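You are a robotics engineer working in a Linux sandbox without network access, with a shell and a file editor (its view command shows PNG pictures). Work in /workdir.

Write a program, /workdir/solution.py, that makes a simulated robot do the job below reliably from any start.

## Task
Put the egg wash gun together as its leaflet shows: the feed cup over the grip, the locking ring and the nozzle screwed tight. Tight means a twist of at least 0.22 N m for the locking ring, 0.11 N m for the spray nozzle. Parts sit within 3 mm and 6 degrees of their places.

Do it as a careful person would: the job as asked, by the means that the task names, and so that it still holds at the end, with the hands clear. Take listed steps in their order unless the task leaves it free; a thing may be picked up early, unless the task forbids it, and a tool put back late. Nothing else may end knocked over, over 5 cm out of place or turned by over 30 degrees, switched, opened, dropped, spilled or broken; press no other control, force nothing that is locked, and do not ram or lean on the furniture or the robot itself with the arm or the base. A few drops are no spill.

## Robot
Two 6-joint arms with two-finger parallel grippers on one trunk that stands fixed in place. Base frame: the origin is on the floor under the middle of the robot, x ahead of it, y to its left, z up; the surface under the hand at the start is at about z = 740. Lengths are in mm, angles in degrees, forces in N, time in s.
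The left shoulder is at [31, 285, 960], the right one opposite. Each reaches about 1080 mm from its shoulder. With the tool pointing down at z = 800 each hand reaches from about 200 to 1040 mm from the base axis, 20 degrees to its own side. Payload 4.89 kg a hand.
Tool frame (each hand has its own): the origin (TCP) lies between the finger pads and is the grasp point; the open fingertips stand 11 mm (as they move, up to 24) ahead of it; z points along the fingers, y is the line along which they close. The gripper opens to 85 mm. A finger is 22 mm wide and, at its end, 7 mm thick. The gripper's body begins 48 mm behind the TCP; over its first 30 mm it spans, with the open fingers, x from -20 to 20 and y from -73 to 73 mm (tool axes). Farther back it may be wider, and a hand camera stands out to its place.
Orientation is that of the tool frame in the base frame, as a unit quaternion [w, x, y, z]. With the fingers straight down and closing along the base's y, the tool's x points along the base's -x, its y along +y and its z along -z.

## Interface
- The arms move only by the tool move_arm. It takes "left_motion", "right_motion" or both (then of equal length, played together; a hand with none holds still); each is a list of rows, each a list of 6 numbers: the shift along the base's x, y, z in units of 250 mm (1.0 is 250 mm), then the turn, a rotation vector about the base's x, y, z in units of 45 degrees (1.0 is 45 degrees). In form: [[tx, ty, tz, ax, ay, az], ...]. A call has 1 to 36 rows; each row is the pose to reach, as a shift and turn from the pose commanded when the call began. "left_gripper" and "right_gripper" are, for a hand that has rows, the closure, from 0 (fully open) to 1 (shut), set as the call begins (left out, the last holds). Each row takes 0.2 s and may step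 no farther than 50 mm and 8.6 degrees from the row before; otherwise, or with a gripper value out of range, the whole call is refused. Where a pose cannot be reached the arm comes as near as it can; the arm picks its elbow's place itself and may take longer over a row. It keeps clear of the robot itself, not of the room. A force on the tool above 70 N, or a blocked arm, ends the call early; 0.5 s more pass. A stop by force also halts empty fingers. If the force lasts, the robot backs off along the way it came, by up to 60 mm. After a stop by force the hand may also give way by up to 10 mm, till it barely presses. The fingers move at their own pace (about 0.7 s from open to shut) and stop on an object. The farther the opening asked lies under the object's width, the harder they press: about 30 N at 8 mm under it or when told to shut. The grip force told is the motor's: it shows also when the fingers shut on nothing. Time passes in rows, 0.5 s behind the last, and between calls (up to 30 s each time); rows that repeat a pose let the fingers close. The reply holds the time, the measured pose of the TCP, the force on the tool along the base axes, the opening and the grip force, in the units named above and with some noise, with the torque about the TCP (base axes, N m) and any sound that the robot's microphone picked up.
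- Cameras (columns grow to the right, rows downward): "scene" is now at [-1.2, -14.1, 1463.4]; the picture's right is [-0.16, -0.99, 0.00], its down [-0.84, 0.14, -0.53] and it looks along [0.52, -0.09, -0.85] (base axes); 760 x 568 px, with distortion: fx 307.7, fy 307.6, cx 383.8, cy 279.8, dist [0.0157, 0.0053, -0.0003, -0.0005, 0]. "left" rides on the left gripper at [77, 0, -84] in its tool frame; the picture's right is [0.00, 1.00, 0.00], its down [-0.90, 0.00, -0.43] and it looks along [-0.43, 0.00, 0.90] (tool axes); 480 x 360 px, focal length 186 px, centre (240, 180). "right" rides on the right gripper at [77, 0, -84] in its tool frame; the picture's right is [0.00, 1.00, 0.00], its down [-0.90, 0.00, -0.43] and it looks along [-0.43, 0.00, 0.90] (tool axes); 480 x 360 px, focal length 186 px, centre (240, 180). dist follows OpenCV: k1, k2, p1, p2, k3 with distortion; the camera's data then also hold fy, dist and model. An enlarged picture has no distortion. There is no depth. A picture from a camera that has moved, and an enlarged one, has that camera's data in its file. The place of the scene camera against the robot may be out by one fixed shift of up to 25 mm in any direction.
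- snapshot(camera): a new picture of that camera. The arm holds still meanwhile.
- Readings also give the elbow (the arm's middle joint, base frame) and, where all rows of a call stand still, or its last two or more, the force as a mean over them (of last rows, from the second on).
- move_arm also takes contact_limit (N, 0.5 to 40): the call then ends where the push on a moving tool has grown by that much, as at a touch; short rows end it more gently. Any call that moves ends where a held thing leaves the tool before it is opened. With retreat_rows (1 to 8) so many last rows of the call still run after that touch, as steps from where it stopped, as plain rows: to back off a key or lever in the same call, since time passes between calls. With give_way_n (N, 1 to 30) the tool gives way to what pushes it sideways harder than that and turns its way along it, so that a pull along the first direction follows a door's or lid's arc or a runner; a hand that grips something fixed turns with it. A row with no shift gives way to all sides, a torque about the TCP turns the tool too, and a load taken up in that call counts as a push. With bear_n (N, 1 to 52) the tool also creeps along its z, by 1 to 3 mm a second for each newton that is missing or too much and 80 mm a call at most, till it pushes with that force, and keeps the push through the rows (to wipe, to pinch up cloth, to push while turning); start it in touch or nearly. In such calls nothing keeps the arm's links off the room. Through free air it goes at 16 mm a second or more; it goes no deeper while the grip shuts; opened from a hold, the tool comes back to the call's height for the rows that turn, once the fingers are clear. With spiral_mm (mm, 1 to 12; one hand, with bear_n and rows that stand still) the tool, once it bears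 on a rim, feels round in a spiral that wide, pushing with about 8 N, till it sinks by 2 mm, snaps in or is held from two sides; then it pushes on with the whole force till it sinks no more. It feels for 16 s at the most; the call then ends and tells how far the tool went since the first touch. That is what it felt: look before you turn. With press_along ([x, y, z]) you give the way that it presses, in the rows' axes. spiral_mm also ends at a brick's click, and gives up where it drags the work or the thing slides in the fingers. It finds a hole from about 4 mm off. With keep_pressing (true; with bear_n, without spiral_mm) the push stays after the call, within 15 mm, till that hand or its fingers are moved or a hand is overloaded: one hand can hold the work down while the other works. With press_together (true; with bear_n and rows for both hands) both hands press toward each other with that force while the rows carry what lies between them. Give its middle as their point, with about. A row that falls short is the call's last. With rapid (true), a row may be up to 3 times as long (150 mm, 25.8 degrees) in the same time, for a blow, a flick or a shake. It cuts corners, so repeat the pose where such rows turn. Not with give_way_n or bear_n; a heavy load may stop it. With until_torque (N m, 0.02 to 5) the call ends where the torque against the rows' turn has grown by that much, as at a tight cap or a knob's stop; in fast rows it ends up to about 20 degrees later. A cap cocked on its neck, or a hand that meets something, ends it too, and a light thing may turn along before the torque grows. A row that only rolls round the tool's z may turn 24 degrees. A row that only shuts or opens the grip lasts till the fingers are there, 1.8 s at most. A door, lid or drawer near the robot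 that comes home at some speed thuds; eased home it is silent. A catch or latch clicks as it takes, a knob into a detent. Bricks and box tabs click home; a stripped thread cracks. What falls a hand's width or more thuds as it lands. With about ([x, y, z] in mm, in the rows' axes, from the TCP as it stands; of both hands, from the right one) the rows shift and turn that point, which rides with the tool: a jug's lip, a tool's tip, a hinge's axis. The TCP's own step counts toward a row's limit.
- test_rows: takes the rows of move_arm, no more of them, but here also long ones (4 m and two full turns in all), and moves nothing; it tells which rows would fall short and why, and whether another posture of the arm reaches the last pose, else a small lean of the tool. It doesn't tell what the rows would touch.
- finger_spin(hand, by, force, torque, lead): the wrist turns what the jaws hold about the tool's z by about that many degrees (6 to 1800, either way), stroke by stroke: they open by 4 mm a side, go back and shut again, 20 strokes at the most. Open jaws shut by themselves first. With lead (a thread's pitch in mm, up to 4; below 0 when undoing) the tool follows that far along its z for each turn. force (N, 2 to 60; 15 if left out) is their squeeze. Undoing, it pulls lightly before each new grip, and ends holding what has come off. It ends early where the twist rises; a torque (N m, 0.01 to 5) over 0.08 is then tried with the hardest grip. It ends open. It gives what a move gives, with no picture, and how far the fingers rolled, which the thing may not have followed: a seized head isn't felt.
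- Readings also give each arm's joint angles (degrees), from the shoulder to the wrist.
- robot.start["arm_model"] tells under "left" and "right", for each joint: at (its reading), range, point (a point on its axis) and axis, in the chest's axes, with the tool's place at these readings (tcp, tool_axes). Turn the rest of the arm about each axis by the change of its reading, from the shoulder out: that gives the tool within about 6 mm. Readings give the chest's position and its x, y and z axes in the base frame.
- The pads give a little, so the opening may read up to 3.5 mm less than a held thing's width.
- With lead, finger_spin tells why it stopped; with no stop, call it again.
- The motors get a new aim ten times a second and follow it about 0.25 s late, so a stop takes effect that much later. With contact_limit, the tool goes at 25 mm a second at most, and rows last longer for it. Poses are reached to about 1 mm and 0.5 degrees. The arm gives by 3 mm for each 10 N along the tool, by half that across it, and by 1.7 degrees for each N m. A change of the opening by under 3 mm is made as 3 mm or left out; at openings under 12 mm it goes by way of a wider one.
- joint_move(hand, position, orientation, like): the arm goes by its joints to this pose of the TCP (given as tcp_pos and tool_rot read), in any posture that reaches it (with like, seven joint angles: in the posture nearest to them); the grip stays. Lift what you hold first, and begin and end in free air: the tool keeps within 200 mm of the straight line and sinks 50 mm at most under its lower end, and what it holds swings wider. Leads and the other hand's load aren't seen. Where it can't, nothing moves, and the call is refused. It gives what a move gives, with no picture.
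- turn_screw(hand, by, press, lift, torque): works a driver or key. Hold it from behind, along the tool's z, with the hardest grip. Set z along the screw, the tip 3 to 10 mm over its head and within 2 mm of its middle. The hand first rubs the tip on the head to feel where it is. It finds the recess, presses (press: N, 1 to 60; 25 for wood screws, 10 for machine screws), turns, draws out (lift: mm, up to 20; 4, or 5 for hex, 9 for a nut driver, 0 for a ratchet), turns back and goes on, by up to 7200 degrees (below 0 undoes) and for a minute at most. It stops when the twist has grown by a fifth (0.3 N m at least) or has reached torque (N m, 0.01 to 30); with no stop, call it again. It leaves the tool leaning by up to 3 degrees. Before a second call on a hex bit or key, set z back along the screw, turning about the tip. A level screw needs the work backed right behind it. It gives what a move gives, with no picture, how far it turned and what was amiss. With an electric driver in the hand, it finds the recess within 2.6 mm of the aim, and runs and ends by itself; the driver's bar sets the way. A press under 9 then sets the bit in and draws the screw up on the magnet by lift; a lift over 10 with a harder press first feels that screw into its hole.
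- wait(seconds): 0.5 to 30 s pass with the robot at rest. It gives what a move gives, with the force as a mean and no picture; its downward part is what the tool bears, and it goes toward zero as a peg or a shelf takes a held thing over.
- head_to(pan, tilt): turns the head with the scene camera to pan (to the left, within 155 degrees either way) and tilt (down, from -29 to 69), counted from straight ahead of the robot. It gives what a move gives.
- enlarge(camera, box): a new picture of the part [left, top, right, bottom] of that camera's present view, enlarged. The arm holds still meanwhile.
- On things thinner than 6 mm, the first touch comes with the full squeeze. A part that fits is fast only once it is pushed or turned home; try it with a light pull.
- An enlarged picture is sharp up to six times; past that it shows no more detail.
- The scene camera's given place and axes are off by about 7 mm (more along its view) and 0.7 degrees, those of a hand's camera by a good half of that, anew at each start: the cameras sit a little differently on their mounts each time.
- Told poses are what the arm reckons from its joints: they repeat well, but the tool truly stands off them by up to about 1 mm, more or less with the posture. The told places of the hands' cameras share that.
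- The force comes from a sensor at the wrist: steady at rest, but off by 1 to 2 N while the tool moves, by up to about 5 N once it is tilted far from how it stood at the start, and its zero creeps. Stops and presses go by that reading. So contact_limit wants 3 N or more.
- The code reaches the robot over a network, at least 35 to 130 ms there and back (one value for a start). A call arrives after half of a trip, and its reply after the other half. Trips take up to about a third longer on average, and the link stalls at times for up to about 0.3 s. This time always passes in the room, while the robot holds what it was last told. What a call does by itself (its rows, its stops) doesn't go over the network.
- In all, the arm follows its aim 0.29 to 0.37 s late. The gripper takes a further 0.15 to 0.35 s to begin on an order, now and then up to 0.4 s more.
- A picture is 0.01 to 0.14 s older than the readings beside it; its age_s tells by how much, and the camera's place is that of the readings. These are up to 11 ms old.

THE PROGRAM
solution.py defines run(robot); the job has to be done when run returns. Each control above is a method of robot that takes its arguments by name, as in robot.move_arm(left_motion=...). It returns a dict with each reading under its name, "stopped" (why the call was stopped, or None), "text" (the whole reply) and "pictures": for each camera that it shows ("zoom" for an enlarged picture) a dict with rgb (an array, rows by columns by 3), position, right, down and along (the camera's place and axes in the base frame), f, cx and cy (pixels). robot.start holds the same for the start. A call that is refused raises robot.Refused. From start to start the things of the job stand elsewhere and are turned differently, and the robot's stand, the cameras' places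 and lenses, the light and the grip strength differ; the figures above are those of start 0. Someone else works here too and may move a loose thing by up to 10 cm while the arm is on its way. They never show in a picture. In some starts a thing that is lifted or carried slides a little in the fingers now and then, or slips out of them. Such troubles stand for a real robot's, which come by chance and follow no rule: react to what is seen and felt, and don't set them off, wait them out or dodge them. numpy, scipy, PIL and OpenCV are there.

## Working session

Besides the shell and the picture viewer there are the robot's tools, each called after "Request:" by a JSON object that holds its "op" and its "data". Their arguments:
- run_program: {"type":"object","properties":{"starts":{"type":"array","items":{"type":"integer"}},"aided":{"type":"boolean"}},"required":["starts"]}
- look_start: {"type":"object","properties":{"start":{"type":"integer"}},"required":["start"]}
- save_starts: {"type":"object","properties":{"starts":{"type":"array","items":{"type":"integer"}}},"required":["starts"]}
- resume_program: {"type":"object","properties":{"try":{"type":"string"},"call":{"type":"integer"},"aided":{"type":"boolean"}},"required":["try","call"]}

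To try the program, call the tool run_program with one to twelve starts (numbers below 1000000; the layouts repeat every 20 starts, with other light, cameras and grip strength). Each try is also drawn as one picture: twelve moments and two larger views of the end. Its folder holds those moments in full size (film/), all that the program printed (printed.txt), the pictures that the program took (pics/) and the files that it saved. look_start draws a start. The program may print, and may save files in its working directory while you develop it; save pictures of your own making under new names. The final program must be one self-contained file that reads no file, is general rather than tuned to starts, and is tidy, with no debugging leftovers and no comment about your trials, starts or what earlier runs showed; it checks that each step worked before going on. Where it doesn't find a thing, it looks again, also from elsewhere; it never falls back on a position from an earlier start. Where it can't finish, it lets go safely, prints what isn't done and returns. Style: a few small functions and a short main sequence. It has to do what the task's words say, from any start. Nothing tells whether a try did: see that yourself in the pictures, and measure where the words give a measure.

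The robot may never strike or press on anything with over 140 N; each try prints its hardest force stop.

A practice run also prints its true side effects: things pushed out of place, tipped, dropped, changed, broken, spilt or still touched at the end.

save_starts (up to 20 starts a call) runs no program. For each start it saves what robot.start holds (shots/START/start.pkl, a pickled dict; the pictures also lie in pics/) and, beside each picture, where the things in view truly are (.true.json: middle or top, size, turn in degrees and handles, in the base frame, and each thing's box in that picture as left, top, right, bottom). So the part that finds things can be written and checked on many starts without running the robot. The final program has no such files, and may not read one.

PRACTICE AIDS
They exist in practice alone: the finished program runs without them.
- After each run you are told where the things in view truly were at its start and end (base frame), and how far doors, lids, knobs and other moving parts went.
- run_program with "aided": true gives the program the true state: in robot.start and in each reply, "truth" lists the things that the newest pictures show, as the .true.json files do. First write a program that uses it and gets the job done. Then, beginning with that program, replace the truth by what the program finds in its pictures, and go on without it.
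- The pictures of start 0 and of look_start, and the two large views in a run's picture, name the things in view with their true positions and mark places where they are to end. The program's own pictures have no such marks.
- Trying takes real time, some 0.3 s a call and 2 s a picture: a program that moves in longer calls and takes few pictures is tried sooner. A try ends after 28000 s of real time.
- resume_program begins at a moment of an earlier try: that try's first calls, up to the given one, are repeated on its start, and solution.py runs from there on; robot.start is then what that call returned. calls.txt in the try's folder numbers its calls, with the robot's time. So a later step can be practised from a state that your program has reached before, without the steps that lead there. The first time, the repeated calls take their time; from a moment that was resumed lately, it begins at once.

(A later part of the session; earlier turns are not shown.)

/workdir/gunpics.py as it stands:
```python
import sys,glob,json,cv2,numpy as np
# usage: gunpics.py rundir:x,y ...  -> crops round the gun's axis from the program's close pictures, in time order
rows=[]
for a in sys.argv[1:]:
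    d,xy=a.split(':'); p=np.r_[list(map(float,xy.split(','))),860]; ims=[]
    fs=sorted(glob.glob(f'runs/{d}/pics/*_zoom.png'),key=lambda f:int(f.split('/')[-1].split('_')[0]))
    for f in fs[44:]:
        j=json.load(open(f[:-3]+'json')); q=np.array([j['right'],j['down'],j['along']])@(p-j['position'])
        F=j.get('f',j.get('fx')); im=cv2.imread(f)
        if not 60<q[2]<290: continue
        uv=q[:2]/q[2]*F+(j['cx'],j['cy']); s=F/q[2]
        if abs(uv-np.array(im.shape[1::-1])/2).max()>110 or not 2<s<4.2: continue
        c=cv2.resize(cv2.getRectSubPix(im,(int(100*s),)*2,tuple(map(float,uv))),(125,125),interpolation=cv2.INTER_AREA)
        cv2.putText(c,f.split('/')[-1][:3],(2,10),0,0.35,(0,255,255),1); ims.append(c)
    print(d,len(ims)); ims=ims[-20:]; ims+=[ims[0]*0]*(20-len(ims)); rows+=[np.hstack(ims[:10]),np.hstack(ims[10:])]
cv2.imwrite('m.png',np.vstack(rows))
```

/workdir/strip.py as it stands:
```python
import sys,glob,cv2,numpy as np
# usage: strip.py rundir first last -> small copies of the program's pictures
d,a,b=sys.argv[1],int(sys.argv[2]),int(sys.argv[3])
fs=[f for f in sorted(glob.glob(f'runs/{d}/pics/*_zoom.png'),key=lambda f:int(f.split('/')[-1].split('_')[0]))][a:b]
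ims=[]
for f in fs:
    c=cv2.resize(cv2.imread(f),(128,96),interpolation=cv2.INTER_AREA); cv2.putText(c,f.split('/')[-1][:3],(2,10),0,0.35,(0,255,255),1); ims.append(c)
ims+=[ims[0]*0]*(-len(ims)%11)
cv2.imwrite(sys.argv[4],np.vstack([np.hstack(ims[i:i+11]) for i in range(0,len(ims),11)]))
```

View /workdir/s223.png

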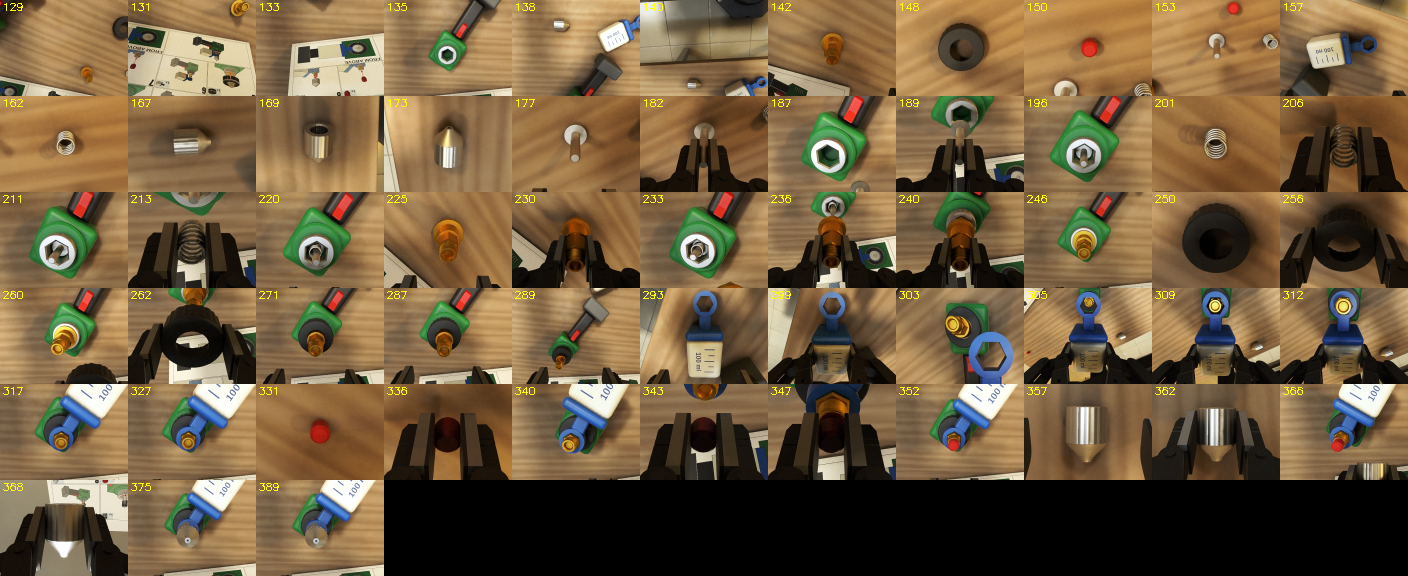

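View /workdir/s224.png

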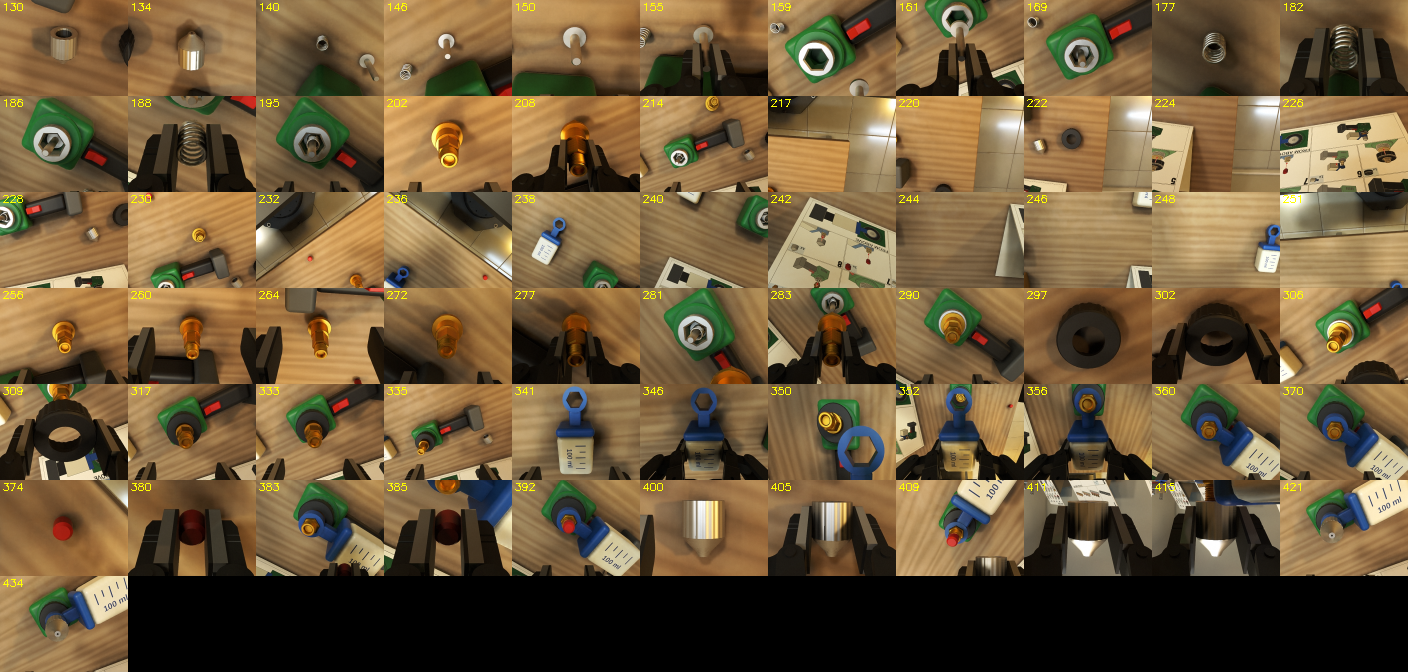

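View /workdir/s226.png

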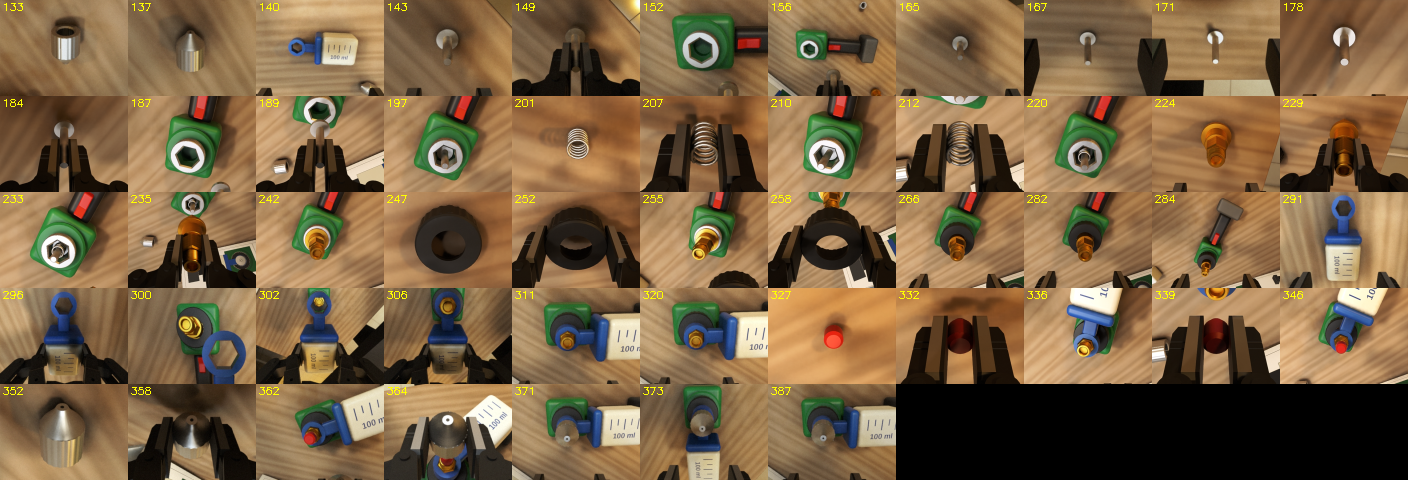

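View /workdir/s227.png

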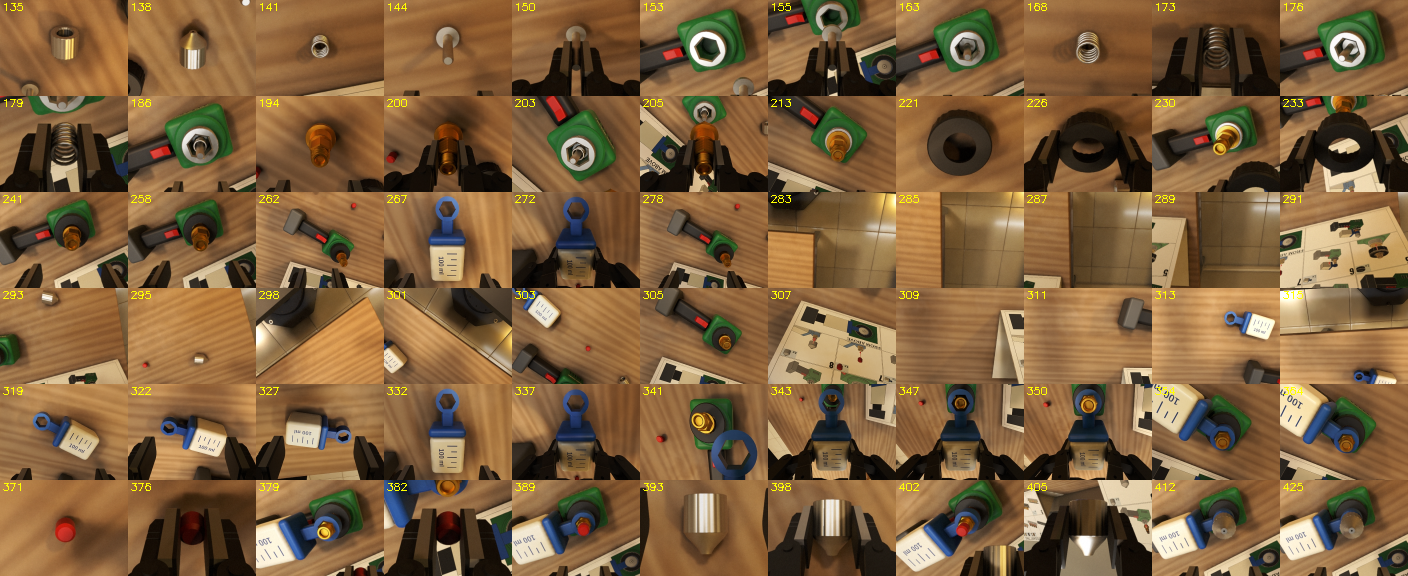

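View /workdir/s229.png

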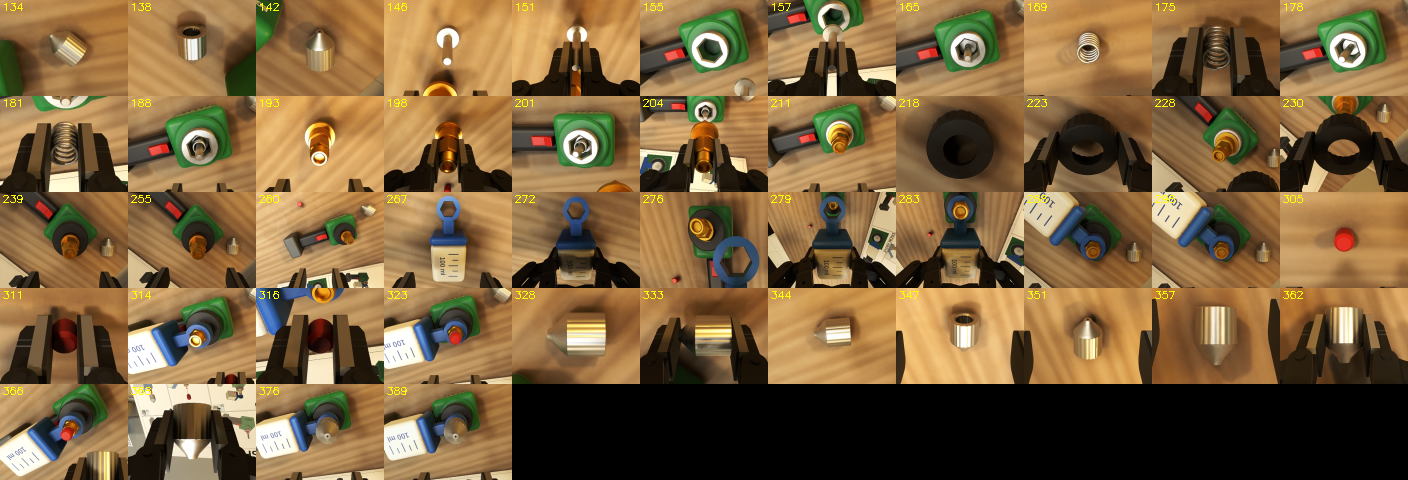

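View /workdir/s230.png

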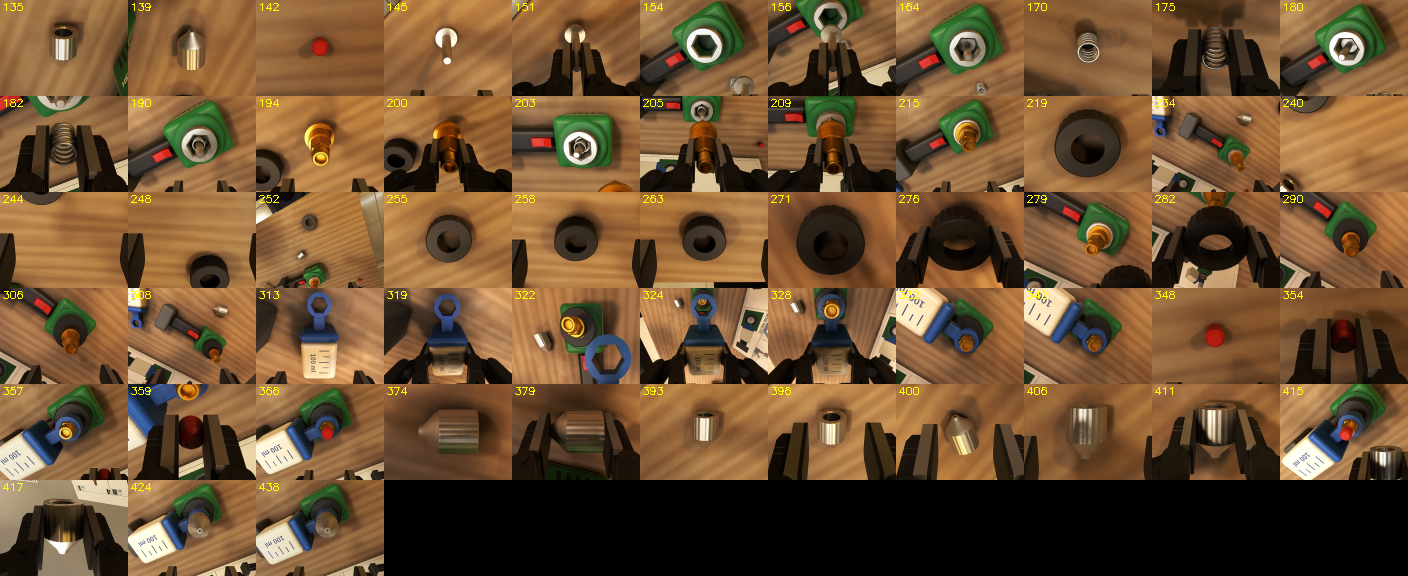

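View /workdir/s231.png

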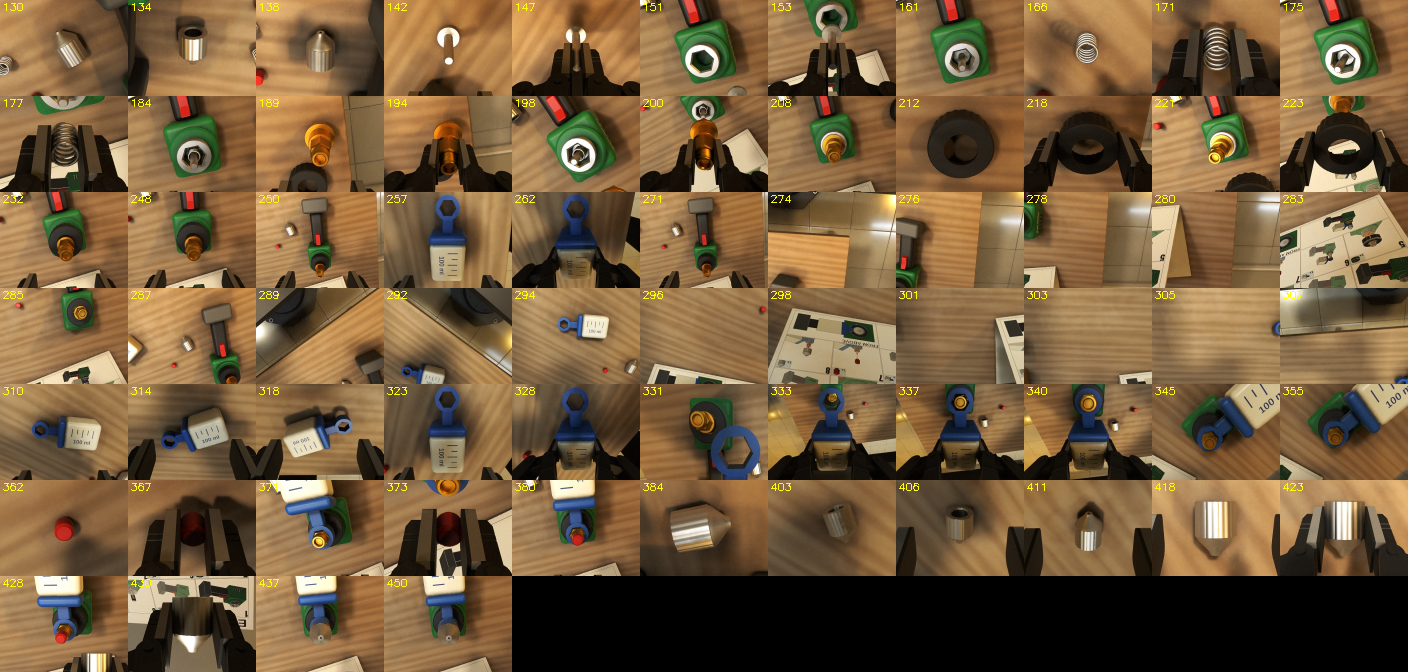

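View /workdir/s232.png

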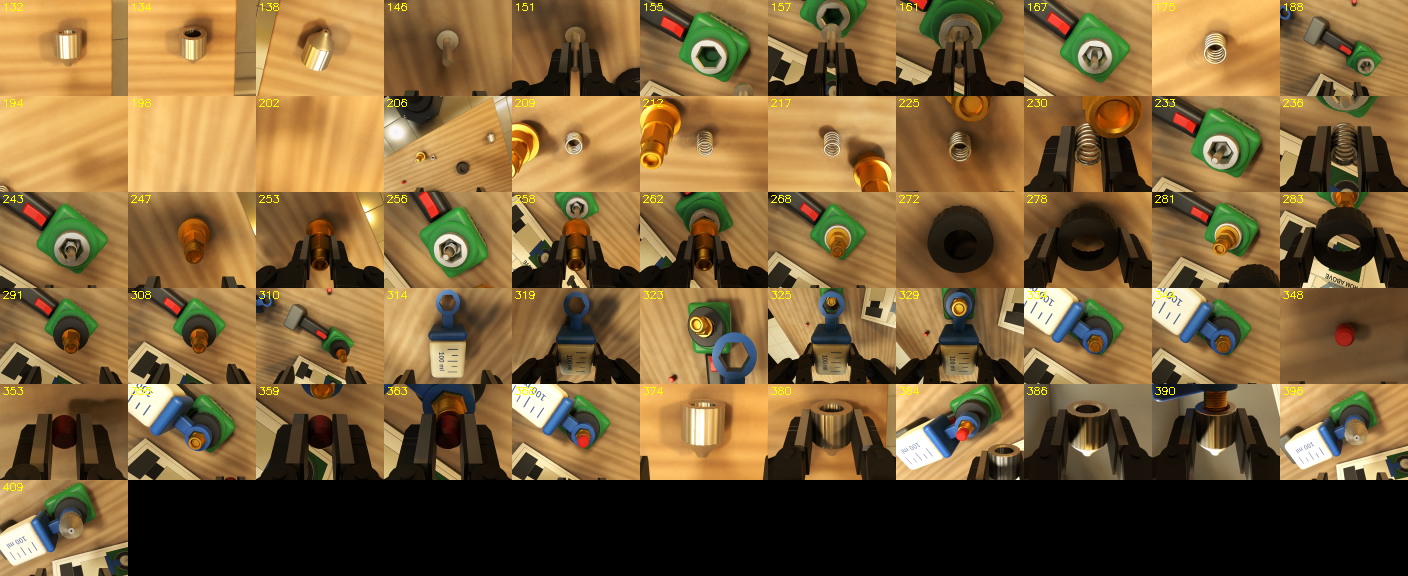

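Request:
{"op": "run_program", "data": {"starts": [233,234,235,236,237,238,239,240,241,242], "aided": false}}

```text
start 233: the program ran to its end; ended at 1002 s after 314 calls; force stops 0; side effects: none; picture: runs/088_start233/film.png
truly, at the start (base frame, mm): spray gun body middle [561.0, 34.0, 786.0], turned 112.0 degrees; gun piston middle [436.0, 43.0, 766.0], turned 47.0 degrees; piston spring middle [553.0, 307.0, 750.0], turned -131.0 degrees; pump barrel middle [371.0, 219.0, 776.0], turned 54.0 degrees; feed cup middle [419.0, -208.0, 765.0], turned 115.0 degrees; swirl valve middle [586.0, 180.0, 748.0], turned 42.0 degrees; locking ring middle [466.0, 232.0, 751.0], turned -39.0 degrees; spray nozzle middle [387.0, -36.0, 754.0], turned 2.0 degrees; leaflet middle [788.0, 103.0, 873.0], turned -93.0 degrees
truly, at the end (base frame, mm): spray gun body middle [561.0, 33.0, 786.0], turned 104.0 degrees; gun piston middle [575.0, -26.0, 832.0], turned 31.0 degrees; piston spring middle [575.0, -26.0, 821.0], turned -168.0 degrees; pump barrel middle [576.0, -26.0, 853.0], turned 44.0 degrees; feed cup middle [565.0, 17.0, 863.0], turned 104.0 degrees; swirl valve middle [576.0, -26.0, 893.0], turned -19.0 degrees; locking ring middle [576.0, -26.0, 830.0], turned -72.0 degrees; spray nozzle middle [576.0, -26.0, 896.0], turned -119.0 degrees; frozen plain dough roll middle [595.0, -725.0, 764.0], turned -90.0 degrees; cube tin middle [615.0, -602.0, 767.0], turned -90.0 degrees

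start 234: the program ran to its end; ended at 1334 s after 385 calls; force stops 0; side effects: none; picture: runs/088_start234/film.png
truly, at the start (base frame, mm): spray gun body middle [396.0, 12.0, 786.0], turned 166.0 degrees; gun piston middle [391.0, 259.0, 766.0], turned -11.0 degrees; piston spring middle [663.0, 219.0, 750.0], turned -139.0 degrees; pump barrel middle [361.0, 165.0, 776.0], turned 123.0 degrees; feed cup middle [460.0, -154.0, 765.0], turned 46.0 degrees; swirl valve middle [339.0, -204.0, 748.0], turned -76.0 degrees; locking ring middle [551.0, 166.0, 751.0], turned -56.0 degrees; spray nozzle middle [547.0, 0.0, 754.0], turned -168.0 degrees; leaflet middle [744.0, -81.0, 873.0], turned -79.0 degrees
truly, at the end (base frame, mm): spray gun body middle [397.0, 5.0, 786.0], turned 169.0 degrees; gun piston middle [456.0, -6.0, 832.0], turned -52.0 degrees; piston spring middle [456.0, -6.0, 821.0], turned -174.0 degrees; pump barrel middle [456.0, -6.0, 853.0], turned 108.0 degrees; feed cup middle [413.0, 3.0, 863.0], turned 168.0 degrees; locking ring middle [456.0, -6.0, 830.0], turned -97.0 degrees; spray nozzle middle [456.0, -6.0, 896.0], turned 149.0 degrees; cube tin middle [615.0, -652.0, 767.0], turned -90.0 degrees; cube tin middle [615.0, -560.0, 767.0], turned -90.0 degrees

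start 235: the program ran to its end; ended at 995 s after 316 calls; force stops 0; side effects: none; picture: runs/088_start235/film.png
truly, at the start (base frame, mm): spray gun body middle [684.0, -6.0, 786.0], turned -82.0 degrees; gun piston middle [434.0, 34.0, 766.0], turned -49.0 degrees; piston spring middle [715.0, 132.0, 750.0], turned -167.0 degrees; pump barrel middle [601.0, 220.0, 776.0], turned 125.0 degrees; feed cup middle [558.0, -258.0, 765.0], turned -166.0 degrees; swirl valve middle [498.0, 12.0, 748.0], turned -28.0 degrees; locking ring middle [436.0, -24.0, 751.0], turned 97.0 degrees; spray nozzle middle [599.0, 70.0, 754.0], turned -161.0 degrees; leaflet middle [865.0, 29.0, 873.0], turned -88.0 degrees; cube tin middle [715.0, -560.0, 767.0], turned -90.0 degrees
truly, at the end (base frame, mm): spray gun body middle [685.0, -6.0, 786.0], turned -82.0 degrees; piston spring middle [676.0, 53.0, 821.0], turned -63.0 degrees; pump barrel middle [677.0, 53.0, 853.0], turned 157.0 degrees; feed cup middle [683.0, 9.0, 863.0], turned -83.0 degrees; swirl valve middle [676.0, 54.0, 893.0], turned -21.0 degrees; locking ring middle [677.0, 54.0, 830.0], turned 72.0 degrees; spray nozzle middle [677.0, 53.0, 896.0], turned 37.0 degrees

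start 236: the program ran to its end; ended at 1263 s after 418 calls; force stops 0; side effects: none; picture: runs/088_start236/film.png
truly, at the start (base frame, mm): spray gun body middle [371.0, 92.0, 786.0], turned -179.0 degrees; gun piston middle [475.0, 3.0, 766.0], turned -98.0 degrees; piston spring middle [380.0, -132.0, 750.0], turned -167.0 degrees; pump barrel middle [561.0, 160.0, 776.0], turned 142.0 degrees; feed cup middle [362.0, -334.0, 765.0], turned 62.0 degrees; swirl valve middle [255.0, -56.0, 748.0], turned 105.0 degrees; locking ring middle [284.0, 193.0, 751.0], turned -136.0 degrees; spray nozzle middle [548.0, 25.0, 754.0], turned -65.0 degrees; leaflet middle [735.0, -31.0, 873.0], turned -82.0 degrees; cube tin middle [665.0, -560.0, 767.0], turned -90.0 degrees; cube tin middle [565.0, -560.0, 767.0], turned -90.0 degrees
truly, at the end (base frame, mm): spray gun body middle [371.0, 82.0, 786.0], turned -174.0 degrees; gun piston middle [430.0, 88.0, 832.0], turned -77.0 degrees; piston spring middle [431.0, 88.0, 821.0], turned -146.0 degrees; pump barrel middle [431.0, 88.0, 853.0], turned 124.0 degrees; feed cup middle [386.0, 85.0, 863.0], turned -176.0 degrees; locking ring middle [431.0, 88.0, 830.0], turned -116.0 degrees; spray nozzle middle [431.0, 88.0, 896.0], turned -41.0 degrees; cube tin middle [565.0, -652.0, 767.0], turned -90.0 degrees; cube tin middle [565.0, -560.0, 767.0], turned -90.0 degrees; frozen plain dough roll middle [545.0, -775.0, 764.0], turned -90.0 degrees

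start 237: the program ran to its end; ended at 953 s after 301 calls; force stops 0; side effects: none; picture: runs/088_start237/film.png
truly, at the start (base frame, mm): spray gun body middle [629.0, 94.0, 786.0], turned -89.0 degrees; gun piston middle [420.0, 239.0, 766.0], turned 70.0 degrees; piston spring middle [558.0, 81.0, 750.0], turned -164.0 degrees; pump barrel middle [563.0, 333.0, 776.0], turned 40.0 degrees; feed cup middle [594.0, -98.0, 765.0], turned 54.0 degrees; swirl valve middle [433.0, 44.0, 748.0], turned -1.0 degrees; locking ring middle [716.0, 186.0, 751.0], turned 13.0 degrees; spray nozzle middle [781.0, 341.0, 754.0], turned 27.0 degrees; leaflet middle [888.0, 27.0, 873.0], turned -97.0 degrees
truly, at the end (base frame, mm): spray gun body middle [624.0, 95.0, 786.0], turned -94.0 degrees; gun piston middle [629.0, 155.0, 832.0], turned 52.0 degrees; piston spring middle [628.0, 155.0, 821.0], turned 176.0 degrees; pump barrel middle [629.0, 155.0, 853.0], turned 26.0 degrees; feed cup middle [625.0, 111.0, 863.0], turned -94.0 degrees; swirl valve middle [629.0, 155.0, 893.0], turned 9.0 degrees; locking ring middle [628.0, 155.0, 830.0], turned -11.0 degrees; spray nozzle middle [629.0, 155.0, 896.0], turned 129.0 degrees

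start 238: the program ran to its end; ended at 1204 s after 400 calls; force stops 0; side effects: none; picture: runs/088_start238/film.png
truly, at the start (base frame, mm): spray gun body middle [702.0, -62.0, 786.0], turned -54.0 degrees; gun piston middle [556.0, 241.0, 766.0], turned -46.0 degrees; piston spring middle [573.0, 115.0, 750.0], turned 149.0 degrees; pump barrel middle [425.0, 9.0, 776.0], turned -74.0 degrees; feed cup middle [527.0, -85.0, 765.0], turned -73.0 degrees; swirl valve middle [586.0, 203.0, 748.0], turned -44.0 degrees; locking ring middle [648.0, 128.0, 751.0], turned 89.0 degrees; spray nozzle middle [404.0, 151.0, 754.0], turned 9.0 degrees
truly, at the end (base frame, mm): spray gun body middle [702.0, -56.0, 786.0], turned -55.0 degrees; gun piston middle [667.0, -7.0, 832.0], turned -41.0 degrees; piston spring middle [667.0, -6.0, 821.0], turned 107.0 degrees; pump barrel middle [667.0, -7.0, 853.0], turned -53.0 degrees; feed cup middle [694.0, -43.0, 863.0], turned -53.0 degrees; locking ring middle [667.0, -7.0, 830.0], turned 50.0 degrees; spray nozzle middle [667.0, -7.0, 896.0], turned 158.0 degrees

start 239: the program ran to its end; ended at 1100 s after 342 calls; force stops 0; side effects: none; picture: runs/088_start239/film.png
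truly, at the start (base frame, mm): spray gun body middle [591.0, 99.0, 786.0], turned -100.0 degrees; gun piston middle [458.0, 128.0, 766.0], turned -11.0 degrees; piston spring middle [630.0, 260.0, 750.0], turned 80.0 degrees; pump barrel middle [480.0, -46.0, 776.0], turned -147.0 degrees; feed cup middle [489.0, -139.0, 765.0], turned -160.0 degrees; swirl valve middle [676.0, 256.0, 748.0], turned 13.0 degrees; locking ring middle [454.0, 71.0, 751.0], turned -81.0 degrees; spray nozzle middle [542.0, 349.0, 754.0], turned -145.0 degrees; cube tin middle [665.0, -460.0, 767.0], turned -90.0 degrees; cube tin middle [765.0, -460.0, 767.0], turned -90.0 degrees
truly, at the end (base frame, mm): spray gun body middle [589.0, 101.0, 786.0], turned -105.0 degrees; gun piston middle [604.0, 159.0, 832.0], turned 65.0 degrees; piston spring middle [604.0, 159.0, 821.0], turned 19.0 degrees; pump barrel middle [604.0, 159.0, 853.0], turned -104.0 degrees; feed cup middle [593.0, 116.0, 863.0], turned -104.0 degrees; locking ring middle [604.0, 159.0, 830.0], turned -87.0 degrees; spray nozzle middle [604.0, 159.0, 896.0], turned 58.0 degrees

start 240: the program ran to its end; ended at 984 s after 309 calls; force stops 0; side effects: none; picture: runs/088_start240/film.png
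truly, at the start (base frame, mm): spray gun body middle [525.0, -2.0, 786.0], turned -35.0 degrees; gun piston middle [365.0, 196.0, 766.0], turned -56.0 degrees; piston spring middle [545.0, -281.0, 750.0], turned -166.0 degrees; pump barrel middle [380.0, -41.0, 776.0], turned -70.0 degrees; feed cup middle [302.0, -53.0, 765.0], turned 84.0 degrees; swirl valve middle [409.0, 223.0, 748.0], turned 9.0 degrees; locking ring middle [484.0, -166.0, 751.0], turned -179.0 degrees; spray nozzle middle [392.0, 114.0, 754.0], turned -101.0 degrees; cube tin middle [615.0, -610.0, 767.0], turned -90.0 degrees; leaflet middle [801.0, -113.0, 873.0], turned -82.0 degrees; cube tin middle [715.0, -610.0, 767.0], turned -90.0 degrees; cube tin middle [615.0, -702.0, 767.0], turned -90.0 degrees; cube tin middle [715.0, -702.0, 767.0], turned -90.0 degrees
truly, at the end (base frame, mm): spray gun body middle [526.0, -10.0, 786.0], turned -45.0 degrees; gun piston middle [484.0, 32.0, 832.0], turned -100.0 degrees; piston spring middle [484.0, 32.0, 821.0], turned -140.0 degrees; pump barrel middle [483.0, 33.0, 853.0], turned -46.0 degrees; feed cup middle [515.0, 1.0, 863.0], turned -46.0 degrees; swirl valve middle [484.0, 33.0, 893.0], turned -6.0 degrees; locking ring middle [484.0, 32.0, 830.0], turned 178.0 degrees; spray nozzle middle [483.0, 33.0, 896.0], turned 107.0 degrees; cube tin middle [615.0, -610.0, 767.0], turned -90.0 degrees; cube tin middle [615.0, -702.0, 767.0], turned -90.0 degrees

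start 241: the program ran to its end; ended at 1002 s after 310 calls; force stops 0; side effects: none; picture: runs/088_start241/film.png
truly, at the start (base frame, mm): spray gun body middle [521.0, -51.0, 786.0], turned 10.0 degrees; gun piston middle [354.0, 16.0, 766.0], turned -113.0 degrees; piston spring middle [613.0, 77.0, 750.0], turned 24.0 degrees; pump barrel middle [564.0, 165.0, 776.0], turned 26.0 degrees; feed cup middle [429.0, -250.0, 765.0], turned 10.0 degrees; swirl valve middle [378.0, 216.0, 748.0], turned -27.0 degrees; locking ring middle [413.0, 108.0, 751.0], turned -115.0 degrees; spray nozzle middle [533.0, 104.0, 754.0], turned 22.0 degrees; leaflet middle [788.0, -9.0, 873.0], turned -86.0 degrees; cube tin middle [615.0, -510.0, 767.0], turned -90.0 degrees; cube tin middle [715.0, -510.0, 767.0], turned -90.0 degrees
truly, at the end (base frame, mm): spray gun body middle [521.0, -57.0, 786.0], turned 4.0 degrees; gun piston middle [462.0, -61.0, 832.0], turned -110.0 degrees; piston spring middle [462.0, -62.0, 821.0], turned 37.0 degrees; pump barrel middle [462.0, -61.0, 853.0], turned -57.0 degrees; feed cup middle [506.0, -59.0, 863.0], turned 3.0 degrees; swirl valve middle [462.0, -61.0, 893.0], turned -55.0 degrees; locking ring middle [462.0, -61.0, 830.0], turned -143.0 degrees; spray nozzle middle [462.0, -61.0, 896.0], turned 137.0 degrees; cube tin middle [615.0, -602.0, 767.0], turned -90.0 degrees

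start 242: the program ran to its end; ended at 1019 s after 320 calls; force stops 0; side effects: none; picture: runs/088_start242/film.png
truly, at the start (base frame, mm): spray gun body middle [620.0, -38.0, 786.0], turned -61.0 degrees; gun piston middle [725.0, -99.0, 766.0], turned -100.0 degrees; piston spring middle [493.0, -165.0, 750.0], turned -62.0 degrees; pump barrel middle [582.0, 146.0, 776.0], turned 70.0 degrees; feed cup middle [684.0, -242.0, 765.0], turned 96.0 degrees; swirl valve middle [541.0, -181.0, 748.0], turned -82.0 degrees; locking ring middle [472.0, -58.0, 751.0], turned -146.0 degrees; spray nozzle middle [673.0, 180.0, 754.0], turned 160.0 degrees; cube tin middle [715.0, -610.0, 767.0], turned -90.0 degrees; leaflet middle [888.0, 3.0, 873.0], turned -96.0 degrees; cube tin middle [715.0, -702.0, 767.0], turned -90.0 degrees; cube tin middle [815.0, -610.0, 767.0], turned -90.0 degrees
truly, at the end (base frame, mm): spray gun body middle [628.0, -37.0, 786.0], turned -59.0 degrees; gun piston middle [597.0, 14.0, 832.0], turned -84.0 degrees; piston spring middle [597.0, 14.0, 821.0], turned -44.0 degrees; pump barrel middle [597.0, 15.0, 853.0], turned 61.0 degrees; feed cup middle [620.0, -24.0, 863.0], turned -59.0 degrees; swirl valve middle [598.0, 15.0, 893.0], turned -67.0 degrees; locking ring middle [597.0, 15.0, 830.0], turned -166.0 degrees; spray nozzle middle [597.0, 15.0, 896.0], turned -84.0 degrees
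```

```bash
cd /workdir && cat runs/088_*/printed.txt | head; python3 gunpics.py 088_start234:456,-6 088_start235:677,53 088_start236:431,88 088_start238:667,-7 088_start239:604,159; for s in 234 236 238 239; do python3 strip.py 088_start$s 44 220 s$s.png; done
```

```text
088_start234 20
088_start235 20
088_start236 20
088_start238 20
088_start239 20
```

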